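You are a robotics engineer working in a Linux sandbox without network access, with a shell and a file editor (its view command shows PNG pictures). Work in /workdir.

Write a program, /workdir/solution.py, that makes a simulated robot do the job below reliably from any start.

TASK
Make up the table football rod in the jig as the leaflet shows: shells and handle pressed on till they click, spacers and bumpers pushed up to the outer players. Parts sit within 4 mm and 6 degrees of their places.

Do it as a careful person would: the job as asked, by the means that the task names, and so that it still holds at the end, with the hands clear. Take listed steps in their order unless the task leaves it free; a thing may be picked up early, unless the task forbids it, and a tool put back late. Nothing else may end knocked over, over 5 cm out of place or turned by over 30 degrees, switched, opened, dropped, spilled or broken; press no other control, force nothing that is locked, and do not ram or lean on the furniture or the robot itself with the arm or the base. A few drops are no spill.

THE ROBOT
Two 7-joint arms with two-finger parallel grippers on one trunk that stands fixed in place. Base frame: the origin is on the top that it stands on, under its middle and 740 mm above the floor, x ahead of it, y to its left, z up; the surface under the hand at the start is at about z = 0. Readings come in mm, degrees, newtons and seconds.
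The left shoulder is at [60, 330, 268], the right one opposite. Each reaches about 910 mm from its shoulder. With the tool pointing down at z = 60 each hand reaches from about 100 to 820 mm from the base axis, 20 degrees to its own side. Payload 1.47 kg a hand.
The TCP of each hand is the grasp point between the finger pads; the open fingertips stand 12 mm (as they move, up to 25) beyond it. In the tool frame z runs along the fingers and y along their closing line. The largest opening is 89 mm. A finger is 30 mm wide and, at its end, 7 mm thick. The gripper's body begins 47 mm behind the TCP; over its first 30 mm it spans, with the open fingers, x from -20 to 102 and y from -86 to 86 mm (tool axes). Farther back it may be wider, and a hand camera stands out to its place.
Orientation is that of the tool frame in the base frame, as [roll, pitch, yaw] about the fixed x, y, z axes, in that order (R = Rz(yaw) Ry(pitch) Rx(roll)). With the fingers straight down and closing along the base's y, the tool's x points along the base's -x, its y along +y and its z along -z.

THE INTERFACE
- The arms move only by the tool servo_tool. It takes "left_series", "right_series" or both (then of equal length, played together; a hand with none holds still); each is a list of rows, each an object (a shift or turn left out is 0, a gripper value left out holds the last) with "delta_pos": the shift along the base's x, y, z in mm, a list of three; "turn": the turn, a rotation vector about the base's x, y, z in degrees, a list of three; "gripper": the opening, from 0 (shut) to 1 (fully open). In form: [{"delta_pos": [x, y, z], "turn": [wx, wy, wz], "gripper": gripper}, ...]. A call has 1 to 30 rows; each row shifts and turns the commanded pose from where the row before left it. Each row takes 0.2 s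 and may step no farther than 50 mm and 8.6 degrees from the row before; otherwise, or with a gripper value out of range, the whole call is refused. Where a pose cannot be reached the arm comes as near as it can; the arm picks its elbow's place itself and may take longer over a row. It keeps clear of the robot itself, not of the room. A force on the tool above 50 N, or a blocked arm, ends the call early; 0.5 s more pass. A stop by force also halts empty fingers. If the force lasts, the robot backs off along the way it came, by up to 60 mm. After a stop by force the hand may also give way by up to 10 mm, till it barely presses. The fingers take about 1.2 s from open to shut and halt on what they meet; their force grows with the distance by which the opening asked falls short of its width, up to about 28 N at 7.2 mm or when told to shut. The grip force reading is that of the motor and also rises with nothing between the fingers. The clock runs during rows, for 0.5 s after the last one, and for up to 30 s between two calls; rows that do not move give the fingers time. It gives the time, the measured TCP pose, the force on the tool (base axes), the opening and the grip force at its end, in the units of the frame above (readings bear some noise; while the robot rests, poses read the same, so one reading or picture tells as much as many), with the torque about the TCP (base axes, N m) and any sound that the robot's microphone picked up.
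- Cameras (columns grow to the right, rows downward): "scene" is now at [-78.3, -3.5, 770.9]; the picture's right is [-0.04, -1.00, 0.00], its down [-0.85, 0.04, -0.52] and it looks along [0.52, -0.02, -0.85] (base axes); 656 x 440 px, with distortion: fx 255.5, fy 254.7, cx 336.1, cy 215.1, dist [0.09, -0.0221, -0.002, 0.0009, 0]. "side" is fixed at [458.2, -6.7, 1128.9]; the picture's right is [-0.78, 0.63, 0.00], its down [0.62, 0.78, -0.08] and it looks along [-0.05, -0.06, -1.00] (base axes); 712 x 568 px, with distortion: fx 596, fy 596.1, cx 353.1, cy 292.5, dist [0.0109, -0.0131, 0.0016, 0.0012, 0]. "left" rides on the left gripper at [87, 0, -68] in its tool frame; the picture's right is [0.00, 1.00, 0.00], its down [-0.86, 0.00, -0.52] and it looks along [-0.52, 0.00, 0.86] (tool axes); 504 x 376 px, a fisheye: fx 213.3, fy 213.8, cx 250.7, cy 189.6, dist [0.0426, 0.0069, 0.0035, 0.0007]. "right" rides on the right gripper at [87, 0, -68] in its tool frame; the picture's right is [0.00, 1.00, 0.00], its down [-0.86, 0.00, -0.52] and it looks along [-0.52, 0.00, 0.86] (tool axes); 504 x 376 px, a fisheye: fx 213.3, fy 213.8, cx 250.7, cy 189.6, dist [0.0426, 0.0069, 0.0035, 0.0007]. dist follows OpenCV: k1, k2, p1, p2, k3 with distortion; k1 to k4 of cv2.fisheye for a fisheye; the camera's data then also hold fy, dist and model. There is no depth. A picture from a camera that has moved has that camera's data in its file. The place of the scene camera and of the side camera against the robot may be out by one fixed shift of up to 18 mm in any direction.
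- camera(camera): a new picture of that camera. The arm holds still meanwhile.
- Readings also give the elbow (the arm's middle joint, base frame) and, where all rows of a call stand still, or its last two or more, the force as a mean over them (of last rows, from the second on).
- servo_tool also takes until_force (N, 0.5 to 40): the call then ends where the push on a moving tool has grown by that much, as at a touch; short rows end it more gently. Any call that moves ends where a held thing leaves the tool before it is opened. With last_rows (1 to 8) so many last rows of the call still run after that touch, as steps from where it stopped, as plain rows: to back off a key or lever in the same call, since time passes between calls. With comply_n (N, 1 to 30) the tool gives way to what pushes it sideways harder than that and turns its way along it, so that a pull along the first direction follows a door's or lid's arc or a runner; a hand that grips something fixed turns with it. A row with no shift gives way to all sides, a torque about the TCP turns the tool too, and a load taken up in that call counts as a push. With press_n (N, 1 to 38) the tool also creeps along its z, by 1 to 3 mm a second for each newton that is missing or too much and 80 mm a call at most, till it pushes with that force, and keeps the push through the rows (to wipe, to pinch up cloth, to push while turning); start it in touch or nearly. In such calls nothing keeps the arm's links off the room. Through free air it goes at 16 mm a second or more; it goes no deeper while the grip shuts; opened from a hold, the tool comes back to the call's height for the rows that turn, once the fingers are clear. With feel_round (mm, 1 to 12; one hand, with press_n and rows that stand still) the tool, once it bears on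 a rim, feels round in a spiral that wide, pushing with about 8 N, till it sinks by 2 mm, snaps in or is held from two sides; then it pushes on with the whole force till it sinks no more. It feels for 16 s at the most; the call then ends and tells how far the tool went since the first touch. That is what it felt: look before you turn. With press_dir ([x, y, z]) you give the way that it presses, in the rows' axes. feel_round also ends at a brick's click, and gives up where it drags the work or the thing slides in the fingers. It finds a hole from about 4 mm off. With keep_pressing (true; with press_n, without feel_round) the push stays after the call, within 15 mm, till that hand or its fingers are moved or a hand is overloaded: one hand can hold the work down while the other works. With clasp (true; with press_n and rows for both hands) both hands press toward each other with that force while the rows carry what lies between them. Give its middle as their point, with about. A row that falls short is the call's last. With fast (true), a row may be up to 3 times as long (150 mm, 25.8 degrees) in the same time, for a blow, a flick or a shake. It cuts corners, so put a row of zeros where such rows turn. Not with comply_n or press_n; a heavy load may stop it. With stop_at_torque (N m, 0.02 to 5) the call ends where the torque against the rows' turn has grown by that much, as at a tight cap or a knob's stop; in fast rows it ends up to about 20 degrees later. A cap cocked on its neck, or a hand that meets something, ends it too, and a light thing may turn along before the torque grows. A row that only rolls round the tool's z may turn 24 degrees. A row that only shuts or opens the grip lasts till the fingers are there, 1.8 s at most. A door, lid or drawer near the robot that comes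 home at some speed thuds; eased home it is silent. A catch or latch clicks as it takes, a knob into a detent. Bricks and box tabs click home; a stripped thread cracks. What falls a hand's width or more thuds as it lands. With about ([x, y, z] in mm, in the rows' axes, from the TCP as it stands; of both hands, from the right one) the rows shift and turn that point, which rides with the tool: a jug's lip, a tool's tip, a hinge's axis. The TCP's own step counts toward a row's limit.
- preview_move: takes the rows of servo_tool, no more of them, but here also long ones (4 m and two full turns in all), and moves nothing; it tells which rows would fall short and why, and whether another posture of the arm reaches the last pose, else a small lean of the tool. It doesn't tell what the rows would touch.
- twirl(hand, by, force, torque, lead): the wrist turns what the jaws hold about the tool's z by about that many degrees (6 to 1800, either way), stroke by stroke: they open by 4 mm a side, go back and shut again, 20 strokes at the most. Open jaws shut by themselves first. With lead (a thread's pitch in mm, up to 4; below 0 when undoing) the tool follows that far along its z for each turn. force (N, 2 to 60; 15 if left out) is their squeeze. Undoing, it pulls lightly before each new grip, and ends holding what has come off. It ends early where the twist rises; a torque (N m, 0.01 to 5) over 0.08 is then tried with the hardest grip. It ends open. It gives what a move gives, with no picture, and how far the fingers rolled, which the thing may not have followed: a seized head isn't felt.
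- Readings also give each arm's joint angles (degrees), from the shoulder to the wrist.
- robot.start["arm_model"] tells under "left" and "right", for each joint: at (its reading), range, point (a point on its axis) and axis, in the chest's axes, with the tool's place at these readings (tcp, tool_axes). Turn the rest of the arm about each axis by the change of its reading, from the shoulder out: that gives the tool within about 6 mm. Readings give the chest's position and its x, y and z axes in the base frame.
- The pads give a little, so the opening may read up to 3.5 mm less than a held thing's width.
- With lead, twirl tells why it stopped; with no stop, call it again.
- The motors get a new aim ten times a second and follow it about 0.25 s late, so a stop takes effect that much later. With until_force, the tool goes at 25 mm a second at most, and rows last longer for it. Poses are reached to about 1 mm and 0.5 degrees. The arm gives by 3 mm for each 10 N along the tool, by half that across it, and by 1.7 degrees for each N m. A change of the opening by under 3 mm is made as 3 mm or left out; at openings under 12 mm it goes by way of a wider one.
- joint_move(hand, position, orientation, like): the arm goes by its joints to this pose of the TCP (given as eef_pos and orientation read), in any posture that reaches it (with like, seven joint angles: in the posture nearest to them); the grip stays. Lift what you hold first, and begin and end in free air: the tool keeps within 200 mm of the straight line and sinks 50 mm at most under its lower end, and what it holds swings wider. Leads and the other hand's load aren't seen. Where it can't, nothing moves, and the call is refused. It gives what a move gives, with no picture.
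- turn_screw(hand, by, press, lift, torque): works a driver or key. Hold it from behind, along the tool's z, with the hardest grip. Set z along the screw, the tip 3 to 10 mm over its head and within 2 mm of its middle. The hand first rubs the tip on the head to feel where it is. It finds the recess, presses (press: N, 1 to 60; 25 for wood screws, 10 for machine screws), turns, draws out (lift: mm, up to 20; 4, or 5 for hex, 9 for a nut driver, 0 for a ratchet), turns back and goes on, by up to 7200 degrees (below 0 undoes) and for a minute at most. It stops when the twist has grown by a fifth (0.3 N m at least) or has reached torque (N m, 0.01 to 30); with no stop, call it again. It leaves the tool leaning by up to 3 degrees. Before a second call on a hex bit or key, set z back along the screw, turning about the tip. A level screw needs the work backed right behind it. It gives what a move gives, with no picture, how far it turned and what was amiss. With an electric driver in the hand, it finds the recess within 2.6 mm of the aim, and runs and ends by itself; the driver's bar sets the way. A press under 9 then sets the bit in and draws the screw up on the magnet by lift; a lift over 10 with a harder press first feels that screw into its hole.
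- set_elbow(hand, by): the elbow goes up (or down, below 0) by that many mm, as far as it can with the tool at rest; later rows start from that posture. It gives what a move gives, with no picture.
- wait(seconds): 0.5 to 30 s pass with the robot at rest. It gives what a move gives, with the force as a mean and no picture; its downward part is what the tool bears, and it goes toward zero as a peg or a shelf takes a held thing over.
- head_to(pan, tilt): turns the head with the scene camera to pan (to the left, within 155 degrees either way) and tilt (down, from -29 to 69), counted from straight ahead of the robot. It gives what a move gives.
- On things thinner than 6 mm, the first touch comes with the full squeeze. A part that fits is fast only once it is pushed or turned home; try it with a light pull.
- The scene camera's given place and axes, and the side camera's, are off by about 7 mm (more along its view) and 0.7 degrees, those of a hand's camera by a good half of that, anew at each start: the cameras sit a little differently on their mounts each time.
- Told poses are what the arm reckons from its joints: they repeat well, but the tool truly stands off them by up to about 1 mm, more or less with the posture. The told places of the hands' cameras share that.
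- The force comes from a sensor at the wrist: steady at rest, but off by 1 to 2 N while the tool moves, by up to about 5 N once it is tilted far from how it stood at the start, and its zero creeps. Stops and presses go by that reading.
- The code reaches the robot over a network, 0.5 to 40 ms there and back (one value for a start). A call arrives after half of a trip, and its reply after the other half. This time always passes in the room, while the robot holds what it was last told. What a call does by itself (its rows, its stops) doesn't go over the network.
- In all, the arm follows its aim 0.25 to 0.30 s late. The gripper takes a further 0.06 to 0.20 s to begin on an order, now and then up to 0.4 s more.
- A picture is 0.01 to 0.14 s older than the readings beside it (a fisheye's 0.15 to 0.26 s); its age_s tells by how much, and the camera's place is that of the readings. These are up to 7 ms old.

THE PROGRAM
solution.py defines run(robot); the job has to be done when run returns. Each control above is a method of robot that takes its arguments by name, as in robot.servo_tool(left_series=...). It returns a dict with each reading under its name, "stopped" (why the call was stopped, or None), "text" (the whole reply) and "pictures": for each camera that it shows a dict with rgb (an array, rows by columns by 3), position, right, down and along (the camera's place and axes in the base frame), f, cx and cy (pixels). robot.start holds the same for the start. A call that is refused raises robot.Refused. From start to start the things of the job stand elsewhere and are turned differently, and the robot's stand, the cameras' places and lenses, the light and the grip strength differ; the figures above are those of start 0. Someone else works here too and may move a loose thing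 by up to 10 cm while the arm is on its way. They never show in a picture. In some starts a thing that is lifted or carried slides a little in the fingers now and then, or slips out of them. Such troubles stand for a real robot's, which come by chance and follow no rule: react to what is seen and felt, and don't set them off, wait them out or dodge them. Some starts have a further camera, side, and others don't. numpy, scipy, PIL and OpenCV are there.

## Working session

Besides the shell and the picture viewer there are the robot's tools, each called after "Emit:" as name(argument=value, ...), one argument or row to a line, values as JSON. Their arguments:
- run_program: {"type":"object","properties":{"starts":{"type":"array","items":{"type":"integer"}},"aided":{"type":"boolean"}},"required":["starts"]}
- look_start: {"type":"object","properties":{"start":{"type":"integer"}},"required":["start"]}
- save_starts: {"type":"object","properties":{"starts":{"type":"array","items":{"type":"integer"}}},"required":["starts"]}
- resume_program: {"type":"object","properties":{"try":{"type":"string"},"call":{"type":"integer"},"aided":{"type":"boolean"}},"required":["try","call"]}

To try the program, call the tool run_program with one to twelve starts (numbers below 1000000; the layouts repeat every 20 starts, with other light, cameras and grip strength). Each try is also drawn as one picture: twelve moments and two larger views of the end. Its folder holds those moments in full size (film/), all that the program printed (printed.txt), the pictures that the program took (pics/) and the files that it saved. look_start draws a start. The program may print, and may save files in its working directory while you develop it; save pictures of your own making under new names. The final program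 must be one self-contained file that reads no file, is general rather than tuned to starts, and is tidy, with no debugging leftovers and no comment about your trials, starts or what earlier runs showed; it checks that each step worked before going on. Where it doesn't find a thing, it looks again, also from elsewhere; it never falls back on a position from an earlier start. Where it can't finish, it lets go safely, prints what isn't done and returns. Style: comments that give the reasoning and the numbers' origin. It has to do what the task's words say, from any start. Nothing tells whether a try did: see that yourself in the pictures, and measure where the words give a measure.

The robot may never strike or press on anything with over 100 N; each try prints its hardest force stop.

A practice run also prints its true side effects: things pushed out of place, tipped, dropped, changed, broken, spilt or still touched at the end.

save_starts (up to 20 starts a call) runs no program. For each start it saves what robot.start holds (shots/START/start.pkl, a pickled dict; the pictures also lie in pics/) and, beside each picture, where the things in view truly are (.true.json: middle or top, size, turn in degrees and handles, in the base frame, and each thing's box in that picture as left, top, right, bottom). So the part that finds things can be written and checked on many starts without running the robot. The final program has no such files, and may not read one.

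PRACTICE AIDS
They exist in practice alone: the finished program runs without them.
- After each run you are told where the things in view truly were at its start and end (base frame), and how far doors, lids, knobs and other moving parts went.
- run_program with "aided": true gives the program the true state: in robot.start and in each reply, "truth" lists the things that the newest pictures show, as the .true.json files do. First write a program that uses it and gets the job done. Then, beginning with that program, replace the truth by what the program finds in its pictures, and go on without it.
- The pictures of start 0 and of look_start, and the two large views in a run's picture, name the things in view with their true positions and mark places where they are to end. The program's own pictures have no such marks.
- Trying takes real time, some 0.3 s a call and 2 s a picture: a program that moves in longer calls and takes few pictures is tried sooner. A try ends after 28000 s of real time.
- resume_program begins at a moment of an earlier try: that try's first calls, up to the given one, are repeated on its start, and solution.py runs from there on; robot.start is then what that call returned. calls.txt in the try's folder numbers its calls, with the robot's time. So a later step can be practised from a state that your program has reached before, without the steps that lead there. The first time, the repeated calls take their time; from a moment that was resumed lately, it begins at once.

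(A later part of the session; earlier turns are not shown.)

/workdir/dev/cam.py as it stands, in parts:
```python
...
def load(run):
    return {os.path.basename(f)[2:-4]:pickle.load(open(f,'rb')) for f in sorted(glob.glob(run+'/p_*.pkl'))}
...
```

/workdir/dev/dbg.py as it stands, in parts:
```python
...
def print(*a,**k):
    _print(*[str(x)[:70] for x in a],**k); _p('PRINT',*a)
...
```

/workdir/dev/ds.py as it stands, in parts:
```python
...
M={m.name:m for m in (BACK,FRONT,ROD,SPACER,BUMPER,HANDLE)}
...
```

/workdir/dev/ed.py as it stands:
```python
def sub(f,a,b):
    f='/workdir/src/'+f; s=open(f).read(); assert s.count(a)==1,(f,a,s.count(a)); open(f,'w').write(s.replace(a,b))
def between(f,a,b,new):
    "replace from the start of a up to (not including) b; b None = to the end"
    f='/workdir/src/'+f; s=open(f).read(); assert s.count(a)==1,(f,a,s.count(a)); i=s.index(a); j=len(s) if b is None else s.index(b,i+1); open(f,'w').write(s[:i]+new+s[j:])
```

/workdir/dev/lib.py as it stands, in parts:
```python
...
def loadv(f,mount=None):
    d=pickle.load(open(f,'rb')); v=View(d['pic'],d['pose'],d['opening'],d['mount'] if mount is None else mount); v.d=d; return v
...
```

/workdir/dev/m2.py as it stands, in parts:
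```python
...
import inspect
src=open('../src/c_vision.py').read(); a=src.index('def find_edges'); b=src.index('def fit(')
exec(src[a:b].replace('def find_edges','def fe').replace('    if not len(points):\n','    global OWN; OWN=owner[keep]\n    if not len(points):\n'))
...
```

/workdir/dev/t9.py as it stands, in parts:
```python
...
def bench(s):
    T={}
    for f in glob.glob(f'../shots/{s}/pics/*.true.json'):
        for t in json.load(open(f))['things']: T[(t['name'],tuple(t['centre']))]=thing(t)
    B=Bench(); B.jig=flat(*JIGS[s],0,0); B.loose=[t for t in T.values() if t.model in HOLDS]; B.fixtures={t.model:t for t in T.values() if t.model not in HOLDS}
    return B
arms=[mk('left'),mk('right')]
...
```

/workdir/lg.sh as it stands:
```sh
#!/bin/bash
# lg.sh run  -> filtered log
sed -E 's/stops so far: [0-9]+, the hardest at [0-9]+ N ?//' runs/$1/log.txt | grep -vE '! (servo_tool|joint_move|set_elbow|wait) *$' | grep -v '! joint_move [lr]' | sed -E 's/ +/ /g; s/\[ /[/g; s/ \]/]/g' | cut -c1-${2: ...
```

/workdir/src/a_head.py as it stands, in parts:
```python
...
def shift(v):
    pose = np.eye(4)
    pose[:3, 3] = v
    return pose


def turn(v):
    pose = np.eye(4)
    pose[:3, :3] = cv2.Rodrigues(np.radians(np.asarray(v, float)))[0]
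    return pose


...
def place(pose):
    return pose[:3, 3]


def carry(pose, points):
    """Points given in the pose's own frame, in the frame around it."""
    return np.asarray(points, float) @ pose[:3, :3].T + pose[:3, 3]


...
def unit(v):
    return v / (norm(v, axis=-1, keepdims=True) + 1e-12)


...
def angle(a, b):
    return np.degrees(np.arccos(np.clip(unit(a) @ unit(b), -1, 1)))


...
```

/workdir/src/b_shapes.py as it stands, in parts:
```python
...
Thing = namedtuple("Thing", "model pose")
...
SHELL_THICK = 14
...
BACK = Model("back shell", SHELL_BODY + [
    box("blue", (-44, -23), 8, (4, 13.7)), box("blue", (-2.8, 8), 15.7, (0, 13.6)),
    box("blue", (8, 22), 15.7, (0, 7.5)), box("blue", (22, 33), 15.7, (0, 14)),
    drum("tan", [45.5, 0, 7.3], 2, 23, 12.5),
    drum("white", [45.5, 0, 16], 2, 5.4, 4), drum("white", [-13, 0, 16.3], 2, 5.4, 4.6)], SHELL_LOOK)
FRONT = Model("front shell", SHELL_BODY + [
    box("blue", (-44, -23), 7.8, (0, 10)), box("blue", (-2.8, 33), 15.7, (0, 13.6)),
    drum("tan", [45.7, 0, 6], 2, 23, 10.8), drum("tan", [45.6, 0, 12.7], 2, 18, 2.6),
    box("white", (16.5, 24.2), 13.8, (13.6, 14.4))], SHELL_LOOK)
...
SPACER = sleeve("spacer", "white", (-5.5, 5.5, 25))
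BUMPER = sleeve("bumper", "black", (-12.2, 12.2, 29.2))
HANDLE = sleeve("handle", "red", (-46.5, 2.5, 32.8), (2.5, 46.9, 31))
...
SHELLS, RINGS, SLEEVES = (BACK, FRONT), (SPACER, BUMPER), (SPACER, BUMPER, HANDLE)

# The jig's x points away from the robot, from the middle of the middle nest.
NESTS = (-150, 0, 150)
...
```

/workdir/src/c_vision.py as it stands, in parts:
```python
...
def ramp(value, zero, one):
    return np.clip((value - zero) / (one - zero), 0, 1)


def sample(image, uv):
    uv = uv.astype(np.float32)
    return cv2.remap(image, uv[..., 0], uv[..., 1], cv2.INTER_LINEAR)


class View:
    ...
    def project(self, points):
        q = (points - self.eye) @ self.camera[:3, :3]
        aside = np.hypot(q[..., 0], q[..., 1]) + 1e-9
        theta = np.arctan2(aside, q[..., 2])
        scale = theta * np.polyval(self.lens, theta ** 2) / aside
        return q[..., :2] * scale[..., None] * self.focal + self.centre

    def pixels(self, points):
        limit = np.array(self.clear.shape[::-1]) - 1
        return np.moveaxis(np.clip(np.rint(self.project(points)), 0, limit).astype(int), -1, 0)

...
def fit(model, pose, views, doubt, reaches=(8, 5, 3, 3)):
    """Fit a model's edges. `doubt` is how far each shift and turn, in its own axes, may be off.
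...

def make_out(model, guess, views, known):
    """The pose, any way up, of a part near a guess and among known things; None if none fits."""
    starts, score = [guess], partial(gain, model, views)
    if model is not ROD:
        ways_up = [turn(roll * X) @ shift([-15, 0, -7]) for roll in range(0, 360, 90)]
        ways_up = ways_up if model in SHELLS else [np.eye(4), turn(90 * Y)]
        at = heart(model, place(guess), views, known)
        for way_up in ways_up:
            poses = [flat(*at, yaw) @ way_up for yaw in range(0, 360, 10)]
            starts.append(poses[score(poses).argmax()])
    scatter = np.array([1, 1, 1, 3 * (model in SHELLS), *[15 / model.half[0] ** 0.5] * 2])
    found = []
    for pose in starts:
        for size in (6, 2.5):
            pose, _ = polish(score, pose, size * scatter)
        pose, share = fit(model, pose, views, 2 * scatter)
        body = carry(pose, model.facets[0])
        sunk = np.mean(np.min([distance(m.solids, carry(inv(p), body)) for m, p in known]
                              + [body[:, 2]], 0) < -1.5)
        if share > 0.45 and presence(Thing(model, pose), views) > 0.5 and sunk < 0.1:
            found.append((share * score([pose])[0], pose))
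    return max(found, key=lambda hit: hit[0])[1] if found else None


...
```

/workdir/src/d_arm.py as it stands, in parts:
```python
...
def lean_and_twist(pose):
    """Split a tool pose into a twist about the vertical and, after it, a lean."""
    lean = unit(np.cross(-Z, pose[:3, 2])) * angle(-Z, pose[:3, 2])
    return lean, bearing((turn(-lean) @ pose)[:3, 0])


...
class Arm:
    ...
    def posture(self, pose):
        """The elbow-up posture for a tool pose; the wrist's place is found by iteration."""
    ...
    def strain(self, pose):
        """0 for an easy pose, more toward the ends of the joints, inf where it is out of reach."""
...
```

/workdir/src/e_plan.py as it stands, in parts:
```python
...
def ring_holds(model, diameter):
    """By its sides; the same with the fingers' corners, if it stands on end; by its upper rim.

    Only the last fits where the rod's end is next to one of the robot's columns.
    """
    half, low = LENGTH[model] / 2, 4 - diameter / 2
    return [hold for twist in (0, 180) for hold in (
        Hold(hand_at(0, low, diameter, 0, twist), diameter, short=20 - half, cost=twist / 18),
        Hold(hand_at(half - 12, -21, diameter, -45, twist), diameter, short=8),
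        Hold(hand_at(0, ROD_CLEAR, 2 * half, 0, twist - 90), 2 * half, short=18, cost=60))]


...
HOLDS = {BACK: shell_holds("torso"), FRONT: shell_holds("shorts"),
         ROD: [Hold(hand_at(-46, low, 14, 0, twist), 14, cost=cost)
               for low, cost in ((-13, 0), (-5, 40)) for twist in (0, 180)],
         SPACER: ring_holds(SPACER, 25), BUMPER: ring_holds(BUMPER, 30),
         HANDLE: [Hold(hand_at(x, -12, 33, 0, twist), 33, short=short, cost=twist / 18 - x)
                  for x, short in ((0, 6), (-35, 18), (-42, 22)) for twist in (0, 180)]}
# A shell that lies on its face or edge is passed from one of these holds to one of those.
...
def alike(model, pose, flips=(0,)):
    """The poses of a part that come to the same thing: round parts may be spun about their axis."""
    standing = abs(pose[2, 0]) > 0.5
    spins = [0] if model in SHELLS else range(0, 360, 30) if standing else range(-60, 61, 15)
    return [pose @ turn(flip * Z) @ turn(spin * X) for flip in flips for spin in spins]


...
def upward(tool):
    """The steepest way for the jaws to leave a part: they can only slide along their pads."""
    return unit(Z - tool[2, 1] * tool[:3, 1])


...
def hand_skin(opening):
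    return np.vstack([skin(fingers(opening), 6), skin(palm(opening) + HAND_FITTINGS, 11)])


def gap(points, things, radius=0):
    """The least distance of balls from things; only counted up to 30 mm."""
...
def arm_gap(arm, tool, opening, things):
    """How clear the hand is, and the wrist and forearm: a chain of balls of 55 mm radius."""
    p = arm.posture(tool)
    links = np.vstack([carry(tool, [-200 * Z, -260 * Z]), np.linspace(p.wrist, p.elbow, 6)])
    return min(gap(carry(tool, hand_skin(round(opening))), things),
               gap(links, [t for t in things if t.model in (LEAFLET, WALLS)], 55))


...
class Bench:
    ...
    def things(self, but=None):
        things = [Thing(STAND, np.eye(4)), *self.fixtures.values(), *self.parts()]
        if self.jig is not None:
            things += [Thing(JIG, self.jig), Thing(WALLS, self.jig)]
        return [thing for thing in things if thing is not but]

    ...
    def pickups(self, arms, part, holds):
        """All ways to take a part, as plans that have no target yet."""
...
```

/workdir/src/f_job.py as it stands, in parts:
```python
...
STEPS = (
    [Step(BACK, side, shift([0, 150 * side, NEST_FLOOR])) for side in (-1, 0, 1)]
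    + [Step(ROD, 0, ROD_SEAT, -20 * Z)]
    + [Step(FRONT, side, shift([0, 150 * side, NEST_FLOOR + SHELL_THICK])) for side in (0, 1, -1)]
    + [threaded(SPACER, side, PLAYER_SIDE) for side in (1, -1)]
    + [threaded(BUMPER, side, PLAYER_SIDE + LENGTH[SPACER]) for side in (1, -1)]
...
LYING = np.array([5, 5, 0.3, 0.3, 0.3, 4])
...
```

```bash
cd /workdir/dev && sed -i 's/short=20 - half, cost/short=25 - half, cost/' ../src/e_plan.py && cat > /tmp/q.py <<'E'
import sys; sys.path.insert(0,'/workdir/dev')
from t9 import *
B=bench(15); B.loose=[t for t in B.loose if t.model in SLEEVES]
for st in STEPS[:8]: B.placed[st]=Thing(st.model,B.jig@st.seat)
for st,hs in ((STEPS[8],[HOLDS[SPACER][i] for i in (2,5)]),):
  for arm in arms:
    for h in hs:
        for sp,pose in zip(range(-60,61,15),alike(st.model,B.jig@st.seat)):
            o=[]
            for back in np.linspace(st.run_in,h.short*unit(st.run_in),3):
                T=shift(-back)@pose@h.tool; p=arm.posture(T)
                o.append('st%.0f b%.0f r%.0f s%.0f g%.0f'%(p.stretch,p.bend,p.roll,arm.strain(T),gap(carry(T,hand_skin(round(h.width+14))),B.things())))
            if T[0,2]<0.1: print(arm.name[0],sp,'%.0f'%lean_and_twist(T)[1],o)
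E
python3 /tmp/q.py
```

```text
l 0 0 ['st619 b66 r82 sinf g-38', 'st556 b54 r81 sinf g-34', 'st495 b47 r80 sinf g1']
l 15 0 ['st632 b74 r72 sinf g-8', 'st572 b61 r67 s34 g-5', 'st513 b54 r63 s8 g1']
l 30 0 ['st651 b90 r68 sinf g1', 'st594 b72 r58 s2 g2', 'st538 b65 r52 s0 g-0']
l 45 0 ['st674 b96 r64 sinf g2', 'st620 b86 r53 s15 g2', 'st567 b79 r45 s0 g-1']
l 60 0 ['st699 b103 r61 sinf g-11', 'st646 b102 r55 sinf g-5', 'st597 b93 r42 s3 g-9']
l 0 180 ['st619 b66 r-98 sinf g-64', 'st556 b54 r-99 sinf g-53', 'st495 b47 r-100 sinf g1']
l 15 180 ['st632 b74 r-108 sinf g-57', 'st572 b61 r-113 s34 g-49', 'st513 b54 r-117 s8 g1']
l 30 180 ['st651 b90 r-112 sinf g-25', 'st594 b72 r-122 s2 g-22', 'st538 b65 r-128 s0 g-0']
l 45 180 ['st674 b96 r-116 sinf g2', 'st620 b86 r-127 s15 g2', 'st567 b79 r-135 s0 g-1']
l 60 180 ['st699 b103 r-119 sinf g2', 'st646 b102 r-125 sinf g2', 'st597 b93 r-138 s3 g-2']
r 0 0 ['st55 b130 r15 sinf g-38', 'st57 b122 r-21 sinf g-34', 'st80 b74 r-46 sinf g1']
r 15 0 ['st113 b71 r8 s123 g-8', 'st115 b70 r-11 s122 g-5', 'st135 b60 r-27 s113 g1']
r 30 0 ['st178 b66 r4 s0 g1', 'st179 b65 r-6 s0 g2', 'st196 b62 r-15 s0 g-0']
r 45 0 ['st242 b71 r2 s0 g2', 'st243 b71 r-4 s0 g2', 'st257 b70 r-9 s0 g-1']
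r 60 0 ['st302 b79 r2 s0 g-11', 'st303 b79 r-2 s0 g-5', 'st315 b79 r-6 s0 g-9']
r 0 180 ['st55 b130 r-165 sinf g-64', 'st57 b122 r159 sinf g-53', 'st80 b74 r134 sinf g1']
r 15 180 ['st113 b71 r-172 sinf g-57', 'st115 b70 r169 sinf g-49', 'st135 b60 r153 s114 g1']
r 30 180 ['st178 b66 r-176 sinf g-25', 'st179 b65 r174 sinf g-22', 'st196 b62 r165 s7 g-0']
r 45 180 ['st242 b71 r-178 sinf g2', 'st243 b71 r176 sinf g2', 'st257 b70 r171 sinf g-1']
r 60 180 ['st302 b79 r-178 sinf g2', 'st303 b79 r178 sinf g2', 'st315 b79 r174 sinf g-2']
```

```bash
cd /workdir/dev && sed -i 's/2 \* half, short=18, cost=60/2 * half, short=33 - half, cost=60/' ../src/e_plan.py && (python3 t9.py 15 0 > ../tmp/a.txt 2>&1 & python3 t9.py 16 17 > ../tmp/b.txt 2>&1; wait; cat ../tmp/a.txt ../tmp/b.txt | sed -E 's/^([0-9]+ [0-9]+).*fr:[^ ]* /\1 /')
```

```text
15 36 Rsp:46(-90/0>-90/15)pL82/-90/15 Rsp:202(0/0>0/45)pR89/90/30 Rbu:52(-90/0>-90/15)pL86/-90/15 Rbu:198(0/0>0/45)pR116/90/60 Rha:142(90/0>90/30)pR82/-90/30
0 44 Lsp:21(-90/0>-90/0)pL79/-90/0 Rsp:37(90/0>90/15)pR79/90/15 Lbu:22(-90/0>-90/0)pL77/-90/0 Rbu:33(90/0>90/15)pR78/90/15 Rha:37(90/0>90/15)pR64/-90/0
16 39 Rsp:47(-86/0>-90/15)pL82/-90/15 FAIL the right spacer
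17 53 Lsp:33(-90/0>-90/0)pL76/-90/0 Rsp:23(90/0>90/0)pL88/90/0 Lbu:30(-90/0>-90/0)pL71/-90/0 Rbu:20(90/0>90/0)pL91/90/0 Rha:27(90/0>90/0)pR79/90/0
```

```bash
cd /workdir/dev && cat > /tmp/q.py <<'E'
import sys; sys.path.insert(0,'/workdir/dev')
from t9 import *
B=bench(16); B.loose=[t for t in B.loose if t.model in SLEEVES]
for st in STEPS[:7]: B.placed[st]=Thing(st.model,B.jig@st.seat)
print([(m.name,place(t.pose)) for m,t in B.fixtures.items()])
for part in B.loose:
    print(part.model.name,place(part.pose))
    for i,h in enumerate(HOLDS[part.model]):
        P=sorted(B.pickups(arms,part,[h]),key=lambda p:p.cost)
        print('   ',i,[(p.arm.name[0],round(p.cost),round(angle((p.source@h.tool)[:3,2],-Z))) for p in P[:5]])
E
python3 /tmp/q.py
```

```text
[('leaflet', array([ 432.56, -120.63,    0.  ])), ('batten', array([ 353., -123.,    0.])), ('rod rest', array([ 273., -107.,    0.]))]
spacer [342.   42.   22.5]
    0 [('l', 12, 0), ('l', 12, 0), ('r', 13, 0), ('r', 13, 0)]
    1 []
    2 [('l', 72, 0), ('l', 72, 0), ('r', 73, 0), ('r', 73, 0), ('l', 87, 15)]
    3 [('l', 22, 0), ('l', 22, 0), ('r', 23, 0), ('r', 23, 0)]
    4 []
    5 [('l', 72, 0), ('l', 72, 0), ('r', 73, 0), ('r', 73, 0), ('l', 87, 15)]
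bumper [346. -13.  25.]
    0 [('r', 12, 0), ('r', 12, 0), ('l', 13, 0), ('l', 13, 0)]
    1 []
    2 [('r', 72, 0), ('r', 72, 0), ('l', 73, 0), ('l', 73, 0), ('r', 87, 15)]
    3 [('r', 22, 0), ('r', 22, 0), ('l', 23, 0), ('l', 23, 0)]
    4 []
    5 [('r', 72, 0), ('r', 72, 0), ('l', 73, 0), ('l', 73, 0), ('r', 87, 15)]
spacer [ 361.  -233.    22.5]
    0 [('r', 10, 0), ('r', 10, 0), ('l', 17, 0), ('l', 20, 0)]
    1 []
    2 [('r', 70, 0), ('l', 77, 0), ('l', 77, 0), ('r', 78, 0), ('l', 92, 15)]
    3 [('r', 20, 0), ('r', 20, 0), ('l', 27, 0), ('l', 30, 0)]
    4 []
    5 [('r', 70, 0), ('l', 77, 0), ('l', 77, 0), ('r', 78, 0), ('l', 92, 15)]
bumper [ 364. -288.   25.]
    0 [('r', 10, 0), ('r', 10, 0), ('l', 32, 0), ('l', 36, 0)]
    1 []
    2 [('r', 70, 0), ('l', 93, 0), ('l', 93, 0), ('l', 96, 15), ('l', 96, 15)]
    3 [('r', 20, 0), ('r', 20, 0), ('l', 42, 0), ('l', 46, 0)]
    4 []
    5 [('r', 70, 0), ('l', 93, 0), ('l', 93, 0), ('l', 96, 15), ('l', 96, 15)]
handle [ 353. -125.   27.]
    0 [('r', 11, 0), ('l', 15, 0)]
    1 [('r', 21, 0), ('l', 25, 0)]
    2 [('r', 46, 0), ('l', 51, 0)]
    3 [('r', 56, 0), ('l', 60, 0)]
    4 [('r', 53, 0), ('l', 58, 0)]
    5 [('r', 63, 0), ('l', 67, 0)]
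```

```bash
cd /workdir/dev && cat > /tmp/q.py <<'E'
import sys; sys.path.insert(0,'/workdir/dev')
from t9 import *
B=bench(16); B.loose=[t for t in B.loose if t.model in SLEEVES]
for st in STEPS[:8]: B.placed[st]=Thing(st.model,B.jig@st.seat)
print([j['range'] for j in pickle.load(open('../shots/0/start.pkl','rb'))['arm_model']['right']['joints']] if 0 else '')
arm=arms[1]
for st,h in ((STEPS[8],HOLDS[SPACER][2]),(STEPS[10],HOLDS[BUMPER][2]),(STEPS[11],HOLDS[HANDLE][2]),(STEPS[11],HOLDS[HANDLE][4])):
    for sp in (22,30,37,45,52):
        o=[]
        for back in np.linspace(st.run_in,h.short*unit(st.run_in),4):
            T=shift(-back)@B.jig@st.seat@turn(sp*X)@h.tool; w=round(h.width+14)
            g=[(min(gap(carry(T,hand_skin(w)),[t])+1,*[arm_gap(arm,shift(u*upward(T))@T,w,[t]) for u in(16,40)]),t.model.name) for t in B.things()]
            o.append('s%.0f '%arm.strain(T)+' '.join('%s%.0f'%(n,x) for x,n in g if x<8 and n!='rod'))
        print(st.model.name,sp,o)
E
python3 /tmp/q.py
```

```text
spacer 22 ['s8 stand-1', 's9 stand-1', 's6 stand5', 's0 front shell7']
spacer 30 ['s0 stand1', 's0 stand1', 's0 stand7', 's0 front shell7']
spacer 37 ['s0 stand3', 's0 stand3', 's0 ', 's0 front shell7']
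spacer 45 ['s0 stand6', 's0 stand5', 's0 rod rest7', 's0 rod rest1 front shell7']
spacer 52 ['s0 stand8', 's0 stand7', 's0 rod rest6', 's0 rod rest-6 front shell7 jig6']
bumper 22 ['s8 stand-0', 's9 stand1', 's7 stand1', 's2 ']
bumper 30 ['s0 stand2', 's0 stand3', 's0 stand3', 's0 ']
bumper 37 ['s0 stand4', 's0 stand5', 's0 stand5', 's0 ']
bumper 45 ['s0 stand6', 's0 stand7', 's0 stand7', 's0 rod rest1']
bumper 52 ['s0 ', 's0 ', 's0 ', 's0 rod rest-6']
handle 22 ['s4 ', 's7 ', 's9 stand2', 's11 stand-6']
handle 30 ['s0 ', 's0 ', 's0 stand4', 's0 stand-4']
handle 37 ['s0 ', 's0 ', 's0 stand6', 's0 stand-2']
handle 45 ['s0 ', 's0 ', 's0 stand7', 's0 stand-1']
handle 52 ['s0 ', 's0 ', 's0 ', 's0 stand1']
handle 22 ['s2 ', 's5 ', 's7 ', 's9 stand1']
handle 30 ['s0 ', 's0 ', 's0 ', 's0 stand3']
handle 37 ['s0 ', 's0 ', 's0 ', 's0 stand5']
handle 45 ['s0 ', 's0 ', 's0 ', 's0 stand6']
handle 52 ['s0 ', 's0 ', 's0 ', 's0 stand8']
```

```bash
cd /workdir/dev && python3 - <<'E'
from ed import *
sub('e_plan.py','range(-60, 61, 15)','range(-60, 61, 10)')
sub('e_plan.py','((0, 6), (-35, 18), (-42, 22))','((0, 6), (-42, 22))')
sub('b_shapes.py','''# The jig's x points away''','''# These look nearly the same when turned over, but for a spot that is lighter (+1) or darker than
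# what is round it: the pin on the head, the stripe, the bore.
Mark = namedtuple("Mark", "at facing sign turned_over")
SHELL_OVER = shift(SHELL_THICK * Z) @ turn(180 * X)
MARKS = {BACK: Mark([45.5, 0, 17], Z, 1, SHELL_OVER), FRONT: Mark([20.4, 0, 14], Z, 1, SHELL_OVER),
         HANDLE: Mark([47, 0, 0], X, -1, turn(180 * Z))}

# The jig's x points away''')
sub('c_vision.py','''def make_out(''','''def marked(mark, pose, views):
    """Above zero if the views that face a mark's place show the mark, below zero if they don't."""
    ring = [carry(turn(a * mark.facing), 9.5 * Y) for a in range(0, 360, 30)]
    points, evidence = carry(pose, mark.at + np.vstack([0 * Y, ring])), 0
    for view in views:
        u, v = view.pixels(points)
        light = np.log(sample(view.rgb, view.project(points)[None])[0] + 0.01).mean(1)
        facing = unit(view.eye - points[0]) @ pose[:3, :3] @ mark.facing * view.clear[v, u].min()
        evidence += max(0, facing - 0.1) * (ramp(mark.sign * (light[0] - np.median(light)), 0, 0.2) - 0.5)
    return evidence


def make_out(''')
sub('c_vision.py','''        pose, share = fit(model, pose, views, 2 * scatter)
''','''            if model in MARKS:
                pose = max(pose, pose @ MARKS[model].turned_over,
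                           key=lambda pose: marked(MARKS[model], pose, views))
        pose, share = fit(model, pose, views, 2 * scatter)
''')
E
cat > /tmp/q.py <<'E'
import sys; sys.path.insert(0,'/workdir/dev')
from ds import *
D=pickle.load(open('../tmp/ds.pkl','rb')); R={}
for d in D:
    m=M[d['name']]
    if m in MARKS and d['who']=='locate':
        v=loadv(d['f'],d['mount']); mk=MARKS[m]; p,_=fit(m,d['true'],[v],LYING)
        ring=[carry(turn(a*mk.facing),9.5*Y) for a in range(0,360,30)]; P=carry(p,mk.at+np.vstack([0*Y,ring]))
        l=np.log(sample(v.rgb,v.project(P)[None])[0]+.01); R.setdefault(m.name,[]).append(np.r_[l[0]-np.median(l,0),l.mean(1)[0]-np.median(l.mean(1))])
for k,a in R.items(): print(k,len(a),np.percentile(a,[0,10,50,100],axis=0).round(2).tolist())
E
python3 /tmp/q.py
```

```text
back shell 49 [[-0.48, -0.38, -0.28, -0.33], [-0.23, 0.02, 0.24, 0.01], [0.06, 0.32, 0.59, 0.32], [0.28, 0.64, 0.94, 0.61]]
front shell 46 [[0.74, 0.64, 0.38, 0.61], [1.16, 0.99, 0.49, 0.93], [1.77, 1.36, 0.67, 1.3], [2.47, 1.71, 0.85, 1.65]]
handle 4 [[-1.19, -1.29, -1.03, -1.14], [-1.14, -1.28, -1.02, -1.13], [-1.01, -1.24, -0.95, -1.09], [-0.92, -1.2, -0.83, -1.07]]
```

```bash
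cd /workdir/dev && python3 - <<'E'
from ed import *
between('b_shapes.py','# These look nearly the same',"# The jig's x points away",'''# These look nearly the same when turned over, but for one spot: the pin on the head is greyer
# than what is round it, the stripe lighter, the bore darker. The weights on the log ratios of red,
# green and blue make each spot read about 2.5.
Mark = namedtuple("Mark", "at facing weights turned_over")
SHELL_OVER = shift(SHELL_THICK * Z) @ turn(180 * X)
MARKS = {BACK: Mark([45.5, 0, 17], Z, [-5, 0, 5], SHELL_OVER),
         FRONT: Mark([20.4, 0, 14], Z, [2, 0, 0], SHELL_OVER),
         HANDLE: Mark([47, 0, 0], X, [-2.5, 0, 0], turn(180 * Z))}

''')
sub('c_vision.py','''[0] + 0.01).mean(1)''','''[0] + 0.01) @ mark.weights''')
sub('c_vision.py','''ramp(mark.sign * (light[0] - np.median(light)), 0, 0.2)''','''ramp(light[0] - np.median(light), 0, 2)''')
E
cd .. && ./mk.sh
```

```text
(no output)
```

Emit:
run_program(
  starts=[20,35,36,37,24,26],
  aided=true,
)

```text
start 20: the program ran to its end; ended at 1090 s after 602 calls; force stops 0; side effects: none; picture: runs/021_start20/film.png
truly, at the start (base frame, mm): player back shell middle [306.0, 343.0, 10.0], turned -144.0 degrees; player back shell middle [551.0, 305.0, 10.0], turned 172.0 degrees; player back shell middle [246.0, 196.0, 10.0], turned 16.0 degrees; steel rod middle [366.0, -87.0, 30.0], turned -3.0 degrees; nylon spacer middle [438.0, 7.0, 22.0], turned 90.0 degrees; rubber bumper middle [438.0, -48.0, 25.0], turned 90.0 degrees; nylon spacer middle [436.0, -268.0, 22.0], turned 90.0 degrees; rubber bumper middle [435.0, -323.0, 25.0], turned 90.0 degrees; player front shell middle [251.0, -425.0, 7.0], turned 17.0 degrees; player front shell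 middle [560.0, -392.0, 7.0], turned -102.0 degrees; player front shell middle [392.0, -526.0, 7.0], turned -180.0 degrees; rod handle middle [437.0, -160.0, 27.0], turned -90.0 degrees; leaflet middle [588.0, -62.0, 133.0], turned -87.0 degrees; grooved batten middle [437.0, -158.0, 6.0], turned -90.0 degrees; rod rest middle [367.0, -85.0, 16.0], turned -93.0 degrees
truly, at the end (base frame, mm): player back shell middle [240.0, 59.0, 34.0], turned -90.0 degrees; player back shell middle [240.0, -239.0, 34.0], turned -90.0 degrees; player back shell middle [240.0, -89.0, 34.0], turned -90.0 degrees; steel rod middle [254.0, -122.0, 38.0], turned 0.0 degrees; nylon spacer middle [254.0, 82.0, 37.0], turned 0.0 degrees; rubber bumper middle [254.0, 101.0, 37.0], turned 0.0 degrees; nylon spacer middle [254.0, -261.0, 37.0], turned 180.0 degrees; rubber bumper middle [254.0, -280.0, 37.0], turned 180.0 degrees; player front shell middle [240.0, -89.0, 45.0], turned -90.0 degrees; player front shell middle [239.0, 59.0, 45.0], turned -90.0 degrees; player front shell middle [240.0, -239.0, 45.0], turned -90.0 degrees; rod handle middle [255.0, -392.0, 38.0], turned 180.0 degrees
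Setback: the right bumper does not go over the rod's end.
The rod is made up.

start 35: the program ran to its end; ended at 2155 s after 1166 calls; force stops 0; side effects: none; picture: runs/021_start35/film.png
truly, at the start (base frame, mm): player back shell middle [361.0, 347.0, 10.0], turned 42.0 degrees; player back shell middle [351.0, 143.0, 10.0], turned 55.0 degrees; player back shell middle [259.0, 414.0, 10.0], turned 15.0 degrees; steel rod middle [245.0, -68.0, 30.0], turned 0.0 degrees; nylon spacer middle [324.0, -8.0, 22.0], turned 90.0 degrees; rubber bumper middle [323.0, -63.0, 25.0], turned 90.0 degrees; nylon spacer middle [321.0, -283.0, 22.0], turned 90.0 degrees; rubber bumper middle [321.0, -338.0, 25.0], turned 90.0 degrees; player front shell middle [196.0, -340.0, 7.0], turned -31.0 degrees; player front shell middle [476.0, -490.0, 7.0], turned 28.0 degrees; player front shell middle [152.0, -479.0, 7.0], turned 35.0 degrees; rod handle middle [322.0, -176.0, 27.0], turned -90.0 degrees; leaflet middle [535.0, -97.0, 133.0], turned -88.0 degrees; grooved batten middle [322.0, -173.0, 6.0], turned -90.0 degrees; rod rest middle [246.0, -65.0, 16.0], turned -90.0 degrees
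truly, at the end (base frame, mm): player back shell middle [140.0, 109.0, 34.0], turned -90.0 degrees; player back shell middle [140.0, -39.0, 34.0], turned -90.0 degrees; player back shell middle [141.0, -189.0, 34.0], turned -90.0 degrees; steel rod middle [155.0, -71.0, 38.0], turned 0.0 degrees; nylon spacer middle [154.0, 132.0, 37.0], turned -180.0 degrees; rubber bumper middle [154.0, 151.0, 37.0], turned -180.0 degrees; nylon spacer middle [155.0, -211.0, 37.0], turned -180.0 degrees; rubber bumper middle [155.0, -230.0, 37.0], turned -180.0 degrees; player front shell middle [140.0, -189.0, 45.0], turned -90.0 degrees; player front shell middle [139.0, -39.0, 45.0], turned -90.0 degrees; player front shell middle [139.0, 109.0, 45.0], turned -90.0 degrees; rod handle middle [156.0, -341.0, 38.0], turned -180.0 degrees
Setback: the handle does not go over the rod's end.
Setback: the handle does not go over the rod's end.
Setback: the handle does not go over the rod's end.
Setback: the handle does not go over the rod's end.
Setback: no hand can bring the handle to its place.
Setback: no hand can bring the handle to its place.
The rod is made up.

start 36: the program ran to its end; ended at 2174 s after 1160 calls; force stops 0; side effects: none; picture: runs/021_start36/film.png
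truly, at the start (base frame, mm): player back shell middle [394.0, 198.0, 10.0], turned 26.0 degrees; player back shell middle [208.0, 387.0, 10.0], turned 157.0 degrees; player back shell middle [235.0, 242.0, 10.0], turned -96.0 degrees; steel rod middle [273.0, -109.0, 30.0], turned 3.0 degrees; nylon spacer middle [342.0, 42.0, 22.0], turned 94.0 degrees; rubber bumper middle [346.0, -13.0, 25.0], turned 94.0 degrees; nylon spacer middle [361.0, -233.0, 22.0], turned 94.0 degrees; rubber bumper middle [364.0, -288.0, 25.0], turned 94.0 degrees; player front shell middle [274.0, -396.0, 7.0], turned 55.0 degrees; player front shell middle [435.0, -424.0, 7.0], turned 55.0 degrees; player front shell middle [390.0, -592.0, 7.0], turned -151.0 degrees; rod handle middle [353.0, -125.0, 27.0], turned -86.0 degrees; leaflet middle [529.0, -124.0, 133.0], turned -92.0 degrees; grooved batten middle [353.0, -123.0, 6.0], turned -86.0 degrees; rod rest middle [273.0, -107.0, 16.0], turned -87.0 degrees
truly, at the end (base frame, mm): player back shell middle [140.0, -40.0, 34.0], turned -90.0 degrees; player back shell middle [140.0, -190.0, 34.0], turned -89.0 degrees; player back shell middle [140.0, 109.0, 34.0], turned -90.0 degrees; steel rod middle [155.0, -71.0, 38.0], turned 0.0 degrees; nylon spacer middle [342.0, 42.0, 22.0], turned 94.0 degrees; rubber bumper middle [346.0, -13.0, 25.0], turned 94.0 degrees; nylon spacer middle [361.0, -233.0, 22.0], turned 94.0 degrees; rubber bumper middle [364.0, -288.0, 25.0], turned 94.0 degrees; player front shell middle [140.0, 109.0, 45.0], turned -90.0 degrees; player front shell middle [140.0, -40.0, 45.0], turned -90.0 degrees; player front shell middle [140.0, -190.0, 46.0], turned -90.0 degrees; rod handle middle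 [353.0, -125.0, 27.0], turned -86.0 degrees
Setback: the right hand met something on its way down.
Setback: the left back shell does not drop into its seat.
Setback: the left back shell does not drop into its seat.
Setback: the left back shell does not drop into its seat.
Setback: the left back shell does not lie in its seat.
Setback: a back shell is not to be found.
Setback: the jaws shut to 34.4 mm, not on the back shell.
Setback: a back shell is not to be found.
Setback: a back shell is not to be found.
Setback: stopped in row 5 (right hand): the held thing left the tool; 
Setback: the right front shell does not lie in its seat.
Setback: the right back shell does not lie in its seat.
Setback: no hand can get at an overturned back shell.
Setback: no hand can get at an overturned back shell.
Setback: no hand can get at an overturned back shell.
Setback: no hand can get at an overturned back shell.
Setback: no hand can get at an overturned back shell.
Setback: no hand can get at an overturned back shell.
Setback: no hand can get at an overturned back shell.
Setback: no hand can get at an overturned back shell.
Not done, or not made sure of: the right back shell, the middle back s

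start 37: the program ran to its end; ended at 1252 s after 691 calls; force stops 0; side effects: none; picture: runs/021_start37/film.png
truly, at the start (base frame, mm): player back shell middle [152.0, 583.0, 10.0], turned 112.0 degrees; player back shell middle [263.0, 477.0, 10.0], turned -164.0 degrees; player back shell middle [407.0, 533.0, 10.0], turned 84.0 degrees; steel rod middle [374.0, 133.0, 30.0], turned -2.0 degrees; nylon spacer middle [456.0, 349.0, 22.0], turned 90.0 degrees; rubber bumper middle [457.0, 294.0, 25.0], turned 90.0 degrees; nylon spacer middle [458.0, 74.0, 22.0], turned 90.0 degrees; rubber bumper middle [458.0, 19.0, 25.0], turned 90.0 degrees; player front shell middle [344.0, -393.0, 7.0], turned 65.0 degrees; player front shell middle [397.0, -185.0, 7.0], turned 12.0 degrees; player front shell middle [224.0, -236.0, 7.0], turned -140.0 degrees; rod handle middle [457.0, 182.0, 27.0], turned -90.0 degrees; leaflet middle [630.0, 161.0, 133.0], turned -84.0 degrees; rod rest middle [374.0, 136.0, 16.0], turned -92.0 degrees; grooved batten middle [457.0, 184.0, 6.0], turned -90.0 degrees
truly, at the end (base frame, mm): player back shell middle [241.0, 211.0, 34.0], turned -90.0 degrees; player back shell middle [241.0, 359.0, 34.0], turned -90.0 degrees; player back shell middle [240.0, 61.0, 34.0], turned -90.0 degrees; steel rod middle [255.0, 177.0, 38.0], turned 0.0 degrees; nylon spacer middle [256.0, 382.0, 37.0], turned 180.0 degrees; rubber bumper middle [256.0, 401.0, 37.0], turned 180.0 degrees; nylon spacer middle [255.0, 39.0, 37.0], turned 0.0 degrees; rubber bumper middle [255.0, 20.0, 37.0], turned 0.0 degrees; player front shell middle [240.0, 61.0, 45.0], turned -90.0 degrees; player front shell middle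 [240.0, 210.0, 45.0], turned -90.0 degrees; player front shell middle [241.0, 359.0, 45.0], turned -90.0 degrees; rod handle middle [255.0, -93.0, 38.0], turned 0.0 degrees
Setback: the left back shell does not lie in its seat.
Setback: the left back shell does not drop into its seat.
Setback: the left back shell does not drop into its seat.
The rod is made up.

start 24: the program ran to its end; ended at 2278 s after 1257 calls; force stops 0; side effects: none; picture: runs/021_start24/film.png
truly, at the start (base frame, mm): player back shell middle [520.0, 152.0, 10.0], turned 57.0 degrees; player back shell middle [338.0, 237.0, 10.0], turned 91.0 degrees; player back shell middle [480.0, 273.0, 10.0], turned -84.0 degrees; steel rod middle [355.0, -118.0, 30.0], turned -1.0 degrees; nylon spacer middle [448.0, 58.0, 22.0], turned 92.0 degrees; rubber bumper middle [451.0, 3.0, 25.0], turned 92.0 degrees; nylon spacer middle [459.0, -217.0, 22.0], turned 92.0 degrees; rubber bumper middle [461.0, -272.0, 25.0], turned 92.0 degrees; player front shell middle [266.0, -511.0, 7.0], turned -71.0 degrees; player front shell middle [340.0, -343.0, 7.0], turned -154.0 degrees; player front shell middle [444.0, -572.0, 7.0], turned -123.0 degrees; rod handle middle [455.0, -109.0, 27.0], turned -88.0 degrees; leaflet middle [619.0, -200.0, 133.0], turned -84.0 degrees; grooved batten middle [455.0, -107.0, 6.0], turned -88.0 degrees; rod rest middle [356.0, -115.0, 16.0], turned -91.0 degrees
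truly, at the end (base frame, mm): player back shell middle [241.0, -239.0, 34.0], turned -90.0 degrees; player back shell middle [240.0, 59.0, 34.0], turned -90.0 degrees; player back shell middle [240.0, -89.0, 34.0], turned -90.0 degrees; steel rod middle [255.0, -122.0, 38.0], turned 0.0 degrees; nylon spacer middle [255.0, 82.0, 37.0], turned 0.0 degrees; rubber bumper middle [255.0, 101.0, 37.0], turned 0.0 degrees; nylon spacer middle [255.0, -261.0, 37.0], turned -180.0 degrees; rubber bumper middle [255.0, -280.0, 37.0], turned 0.0 degrees; player front shell middle [240.0, -239.0, 45.0], turned -90.0 degrees; player front shell middle [240.0, -89.0, 45.0], turned -90.0 degrees; player front shell middle [240.0, 59.0, 45.0], turned -90.0 degrees; rod handle middle [255.0, -392.0, 38.0], turned 0.0 degrees
Setback: the handle does not go over the rod's end.
Setback: the handle does not go over the rod's end.
Setback: the handle does not go over the rod's end.
Setback: the handle does not go over the rod's end.
Setback: the handle does not go over the rod's end.
Setback: the handle does not go over the rod's end.
Setback: no hand can bring the handle to its place.
The rod is made up.

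start 26: the program ran to its end; ended at 764 s after 431 calls; force stops 0; side effects: none; picture: runs/021_start26/film.png
truly, at the start (base frame, mm): player back shell middle [188.0, 269.0, 10.0], turned 59.0 degrees; player back shell middle [481.0, 239.0, 10.0], turned -99.0 degrees; player back shell middle [498.0, 339.0, 10.0], turned 147.0 degrees; steel rod middle [352.0, -18.0, 30.0], turned -2.0 degrees; nylon spacer middle [462.0, 115.0, 22.0], turned 96.0 degrees; rubber bumper middle [468.0, 60.0, 25.0], turned 96.0 degrees; nylon spacer middle [491.0, -158.0, 22.0], turned 96.0 degrees; rubber bumper middle [497.0, -213.0, 25.0], turned 96.0 degrees; player front shell middle [488.0, -326.0, 7.0], turned -109.0 degrees; player front shell middle [290.0, -309.0, 7.0], turned 106.0 degrees; player front shell middle [307.0, -415.0, 7.0], turned -151.0 degrees; rod handle middle [480.0, -51.0, 27.0], turned -84.0 degrees; grooved batten middle [480.0, -49.0, 6.0], turned -84.0 degrees; rod rest middle [353.0, -16.0, 16.0], turned -92.0 degrees; leaflet middle [647.0, -25.0, 133.0], turned -92.0 degrees
truly, at the end (base frame, mm): player back shell middle [291.0, 271.0, 10.0], turned -179.0 degrees; player back shell middle [240.0, -140.0, 34.0], turned -90.0 degrees; player back shell middle [457.0, 274.0, 10.0], turned 135.0 degrees; steel rod middle [352.0, -18.0, 30.0], turned -2.0 degrees; nylon spacer middle [462.0, 115.0, 22.0], turned 96.0 degrees; rubber bumper middle [468.0, 60.0, 25.0], turned 96.0 degrees; nylon spacer middle [491.0, -158.0, 22.0], turned 96.0 degrees; rubber bumper middle [497.0, -213.0, 25.0], turned 96.0 degrees; player front shell middle [488.0, -326.0, 7.0], turned -109.0 degrees; player front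 shell middle [290.0, -309.0, 7.0], turned 106.0 degrees; player front shell middle [307.0, -415.0, 7.0], turned -151.0 degrees; rod handle middle [480.0, -51.0, 27.0], turned -84.0 degrees
Setback: a back shell does not lie where it did.
Setback: stopped in row 5 (left hand): the held thing left the tool; t
Setback: the middle back shell does not drop into its seat.
Setback: the middle back shell does not drop into its seat.
Setback: the middle back shell does not drop into its seat.
Setback: the right back shell does not lie in its seat.
Setback: no hand can get at an overturned back shell.
Setback: no hand can get at an overturned back shell.
Setback: no hand can get at an overturned back shell.
Setback: no hand can get at an overturned back shell.
Setback: no hand can get at an overturned back shell.
Setback: no hand can get at an overturned back shell.
Setback: no hand can get at an overturned back shell.
Setback: no hand can get at an overturned back shell.
Setback: no hand can get at an overturned back shell.
Setback: no hand can get at an overturned back shell.
Setback: no hand can get at an overturned back shell.
Setback: no hand can get at an overturned back shell.
Setback: no hand can get at an overturned back shell.
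Setback: no hand can get at an overturned back shell.
Not done, or not made sure of: the right back shell, the middle back s
```

```bash
cd /workdir; ./lg.sh 021_start26 165 | awk '/feel lay/{n++; if(n>3) next} !/feel lay/{n=0} {print}' | head -56
```

```text
c71 109s seen lea bat rod fr[488. -324.]/-18:0.98 ba[498. 341.]/-122:0.98 ba[481. 238.]/-8:0.97 fr[291. -310.]/-165:0.94 fr[308. -414.]/-62:0.91 ba[190. 269.]/149:0.
c78 132s STUDY handle [22, 23, 24] [479.4 -50.9 26.5] -> [480.5 -50. 26.2] up [-0. -0. 1.] err [0.5 1. -0.8] 0.3 tilt 89
c81 138s TAKE left back shell cost 26 w 31.6 [480.7 238.4 0.] tw -8/0 -> [240.2 -140.2 24.] tw -0/0
c84 144s fit locate back shell [25] [-1.2 1.5 -0.2 -0. -0.1 -1.2] share 0.81 pres 0.70 err [0.2 -0.9 -0.7] 0.3 tilt 0
c91 156s fit see_load back shell [26] [-0.2 -0.1 0.2 -0.1 0.4 0.] share 0.80 pres 0.69 err [0.5 -0.7 0.3] 0.3 tilt 0
c93 160s feel lay l [0. 0. -16.] -> True went [0. 0.4 -12.] at [254. -139.8 51.7] F [-0.1 0.2 0.8] g 31.9
c101 174s fit inspect back shell [27, 28] [0.6 0.3 0.1 0.8 -0.7 0.4] share 0.86 pres 0.74 err [0.7 -0. -0.4] 0.4 tilt 0
c104 177s TAKE left back shell cost 68 w 31.6 [189.6 269.4 0.] tw -31/24 -> [240.3 9.8 24.] tw 180/24
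c108 186s fit locate back shell [29] [-0.4 -0.1 -0. -0. 0. 0.7] share 0.04 pres 0.10 err [-49.6 28. -0.5] 2.9 tilt 0
c108 186s PRINT Setback: a back shell does not lie where it did.
c119 205s STUDY back shell [30, 31, 32] [189.6 269.4 0.] -> [229.7 237.8 16.1] up [-0. 0.1 -1.] err [-0.9 1.1 -3.4] 0.0 tilt 0
c125 217s fit inspect back shell [33, 34] [0.5 0.8 1. 2.5 -0.9 0.2] share 0.79 pres 0.78 err [0.1 0.8 0.5] 0.1 tilt 0
c127 221s TAKE left back shell cost 27 w 31.6 [229.7 237.8 16.1] tw -31/19
c130 227s fit locate back shell [35] [-2.8 -0.2 0.7 0. 0.6 -0.] share 0.79 pres 0.65 err [1.3 -0.5 -4.1] 0.1 tilt 0
c136 237s fit see_load back shell [36] [2. 0. 2.6 0.3 1.2 0.2] share 0.63 pres 0.54 err [-1.2 -6.4 0.4] -2.2 tilt 93
c141 248s feel turn_over r [0.5 25. -0.1] -> False went [1. 25.2 0.4] at [423.9 -31.7 311.2] F [0.2 0. -0.2] g 37.5
c148 265s feel set_down r [-0. -0. -30.] -> True went [0.4 0.9 -17.8] at [291.3 231.1 35.3] F [0.2 -0.4 0.7] g 23.9
c154 276s TAKE left back shell cost 28 w 31.6 [498.4 340.5 0.] tw -122/0 -> [240.3 9.8 24.] tw -0/0
c157 282s fit locate back shell [37] [-0.4 1.2 0.1 0.1 0.2 1.5] share 0.94 pres 0.77 err [-0.1 0.4 -0.4] 0.0 tilt 0
c161 288s ! servo_tool stopped in row 5 (left hand): the held thing left the tool; the commanded pose is now the measured one
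c161 288s openings 0.0 38.1
c161 288s PRINT Setback: stopped in row 5 (left hand): the held thing left the tool; the commanded pose is now the measured one.
c172 307s STUDY back shell [38, 39, 40] [497.7 339.3 34.3] -> [496.7 339.2 13.7] up [-0. -0.1 -1.] err [1.1 -0.1 -5.8] -0.4 tilt 0
c179 324s fit inspect back shell [41, 42] [0.6 0.4 -0.2 -1.6 -0.9 0.6] share 0.76 pres 0.74 err [0.7 0.4 -0.7] 0.6 tilt 0
c181 326s TAKE left back shell cost 15 w 31.6 [496.7 339.2 13.7] tw -125/3
c184 332s fit locate back shell [43] [0.4 -0. 0.3 -0.1 -0. 0.1] share 0.91 pres 0.76 err [0.9 -0.4 -6.] -0.5 tilt 0
c190 343s fit see_load back shell [44] [-0.6 0.1 -0.4 -0.1 0.1 0.1] share 0.68 pres 0.61 err [-0.6 -5.8 0.4] 2.9 tilt 93
c194 352s feel turn_over r [0.1 25. -0.] -> False went [-0.5 25.7 0.2] at [334.4 -26. 310.5] F [0. 0.1 -0.3] g 38.1
c201 368s feel set_down r [-0. -0. -30.] -> True went [0.1 1.6 -18.9] at [427. 244.9 33.6] F [-0.1 -0.2 0.3] g 23.9
c207 379s TAKE left back shell cost 23 w 31.6 [459.1 275.6 0.] tw 45/0 -> [240.3 9.8 24.] tw -0/0
c210 383s fit locate back shell [45] [0.3 2.1 0.5 -0.1 0.5 -0.2] share 0.76 pres 0.80 err [-2.4 -2.1 -0.] -0.2 tilt 180
c217 394s fit see_load back shell [46] [4.7 -0.2 -2.7 -0. -2.9 0.1] share 0.74 pres 0.67 err [0.4 -0.4 4.5] -0.2 tilt 176
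c219 398s feel lay l [0. 0. -16.] -> True went [0.5 -0.2 -7.] at [250.2 9.7 59.3] F [0.2 0.1 0.4] g 31.9
c221 401s feel lay l [0. 0. -16.] -> True went [0.4 -0.9 -4.9] at [249.1 8. 61.4] F [0.9 0.1 0.2] g 31.9
c223 404s feel lay l [0. 0. -16.] -> True went [0.3 -0. -4.9] at [249. 10.9 61.4] F [0.7 -0.5 0.5] g 31.9
c243 435s PRINT Setback: the middle back shell does not drop into its seat.
c247 443s feel set_down l [-0. -0. -30.] -> True went [0.2 0.2 -19.8] at [464.4 281. 35.9] F [-0.1 0. 0.9] g 31.9
c256 460s fit inspect back shell [47, 48] [0.3 -0.1 -0.1 -1.7 -0.5 0.5] share 0.78 pres 0.75 err [0.5 -0.1 -0.6] 0.5 tilt 0
c259 463s TAKE left back shell cost 25 w 31.6 [457.5 273.8 0.5] tw -135/0 -> [240.3 9.8 24.] tw 180/0
c262 468s fit locate back shell [49] [-1.6 -0.6 1.2 0. -0.4 -0.5] share 0.80 pres 0.76 err [0.6 0.3 1.1] -0.2 tilt 180
c269 479s fit see_load back shell [50] [0.4 0.1 2.3 -0.1 -0.5 0.4] share 0.76 pres 0.68 err [1.1 -0.6 3.3] 0.4 tilt 179
c271 483s feel lay l [0. 0. -16.] -> True went [0.8 -0.2 -7.6] at [253.9 9.4 53.8] F [-0.2 0.3 1.] g 31.9
c273 486s feel lay l [0. 0. -16.] -> True went [0.4 0.2 -6.8] at [252.5 8.8 54.6] F [1. 0.2 0.5] g 31.9
c275 490s feel lay l [0. 0. -16.] -> True went [-0.1 -0.3 -5.7] at [252. 10.3 55.7] F [0.4 -0.3 -0.2] g 31.9
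c295 523s PRINT Setback: the middle back shell does not drop into its seat.
c299 532s feel set_down l [-0. -0. -30.] -> True went [0.3 0.7 -22.4] at [467.1 283.9 29.6] F [-0.2 0.4 0.4] g 31.9
c308 550s fit inspect back shell [51, 52] [0.3 0.2 0.2 -1.4 -1. 0.2] share 0.83 pres 0.76 err [0.4 0.2 -0.3] 0.3 tilt 0
c313 561s TAKE right back shell cost 28 w 31.6 [290.9 275.6 0.] tw 90/0 -> [240.3 9.8 24.] tw -0/0
c316 569s fit locate back shell [53] [0.8 0.7 0.9 0. 0.5 -0.1] share 0.74 pres 0.77 err [-0.1 -3. 0.4] 0.4 tilt 180
c323 580s fit see_load back shell [54] [4.1 0. 4.5 -0. 0.1 -0.2] share 0.71 pres 0.69 err [0.7 -0.1 5.2] -0.1 tilt 179
c325 583s feel lay r [0. 0. -16.] -> True went [0.5 0. -6.4] at [250.3 10.4 53.3] F [0. -0.1 -0.3] g 31.9
c327 586s feel lay r [0. 0. -16.] -> True went [0.2 0.4 -4.1] at [249. 9.8 55.6] F [0.4 -0.1 -0.1] g 31.9
c329 589s feel lay r [0. 0. -16.] -> True went [0.2 -0.3 -3.5] at [249. 11.1 56.2] F [1.3 -0.3 0.4] g 31.9
c349 620s PRINT Setback: the middle back shell does not drop into its seat.
c353 629s feel set_down r [-0. -0. -30.] -> True went [0.1 -0.2 -20.6] at [290.9 282. 28.9] F [-0.4 -0.1 -0.2] g 31.9
c362 645s fit inspect back shell [55, 56] [0.8 1. 1.4 3.8 -0.9 0.4] share 0.77 pres 0.77 err [0.3 0.7 0.9] 0.3 tilt 0
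```

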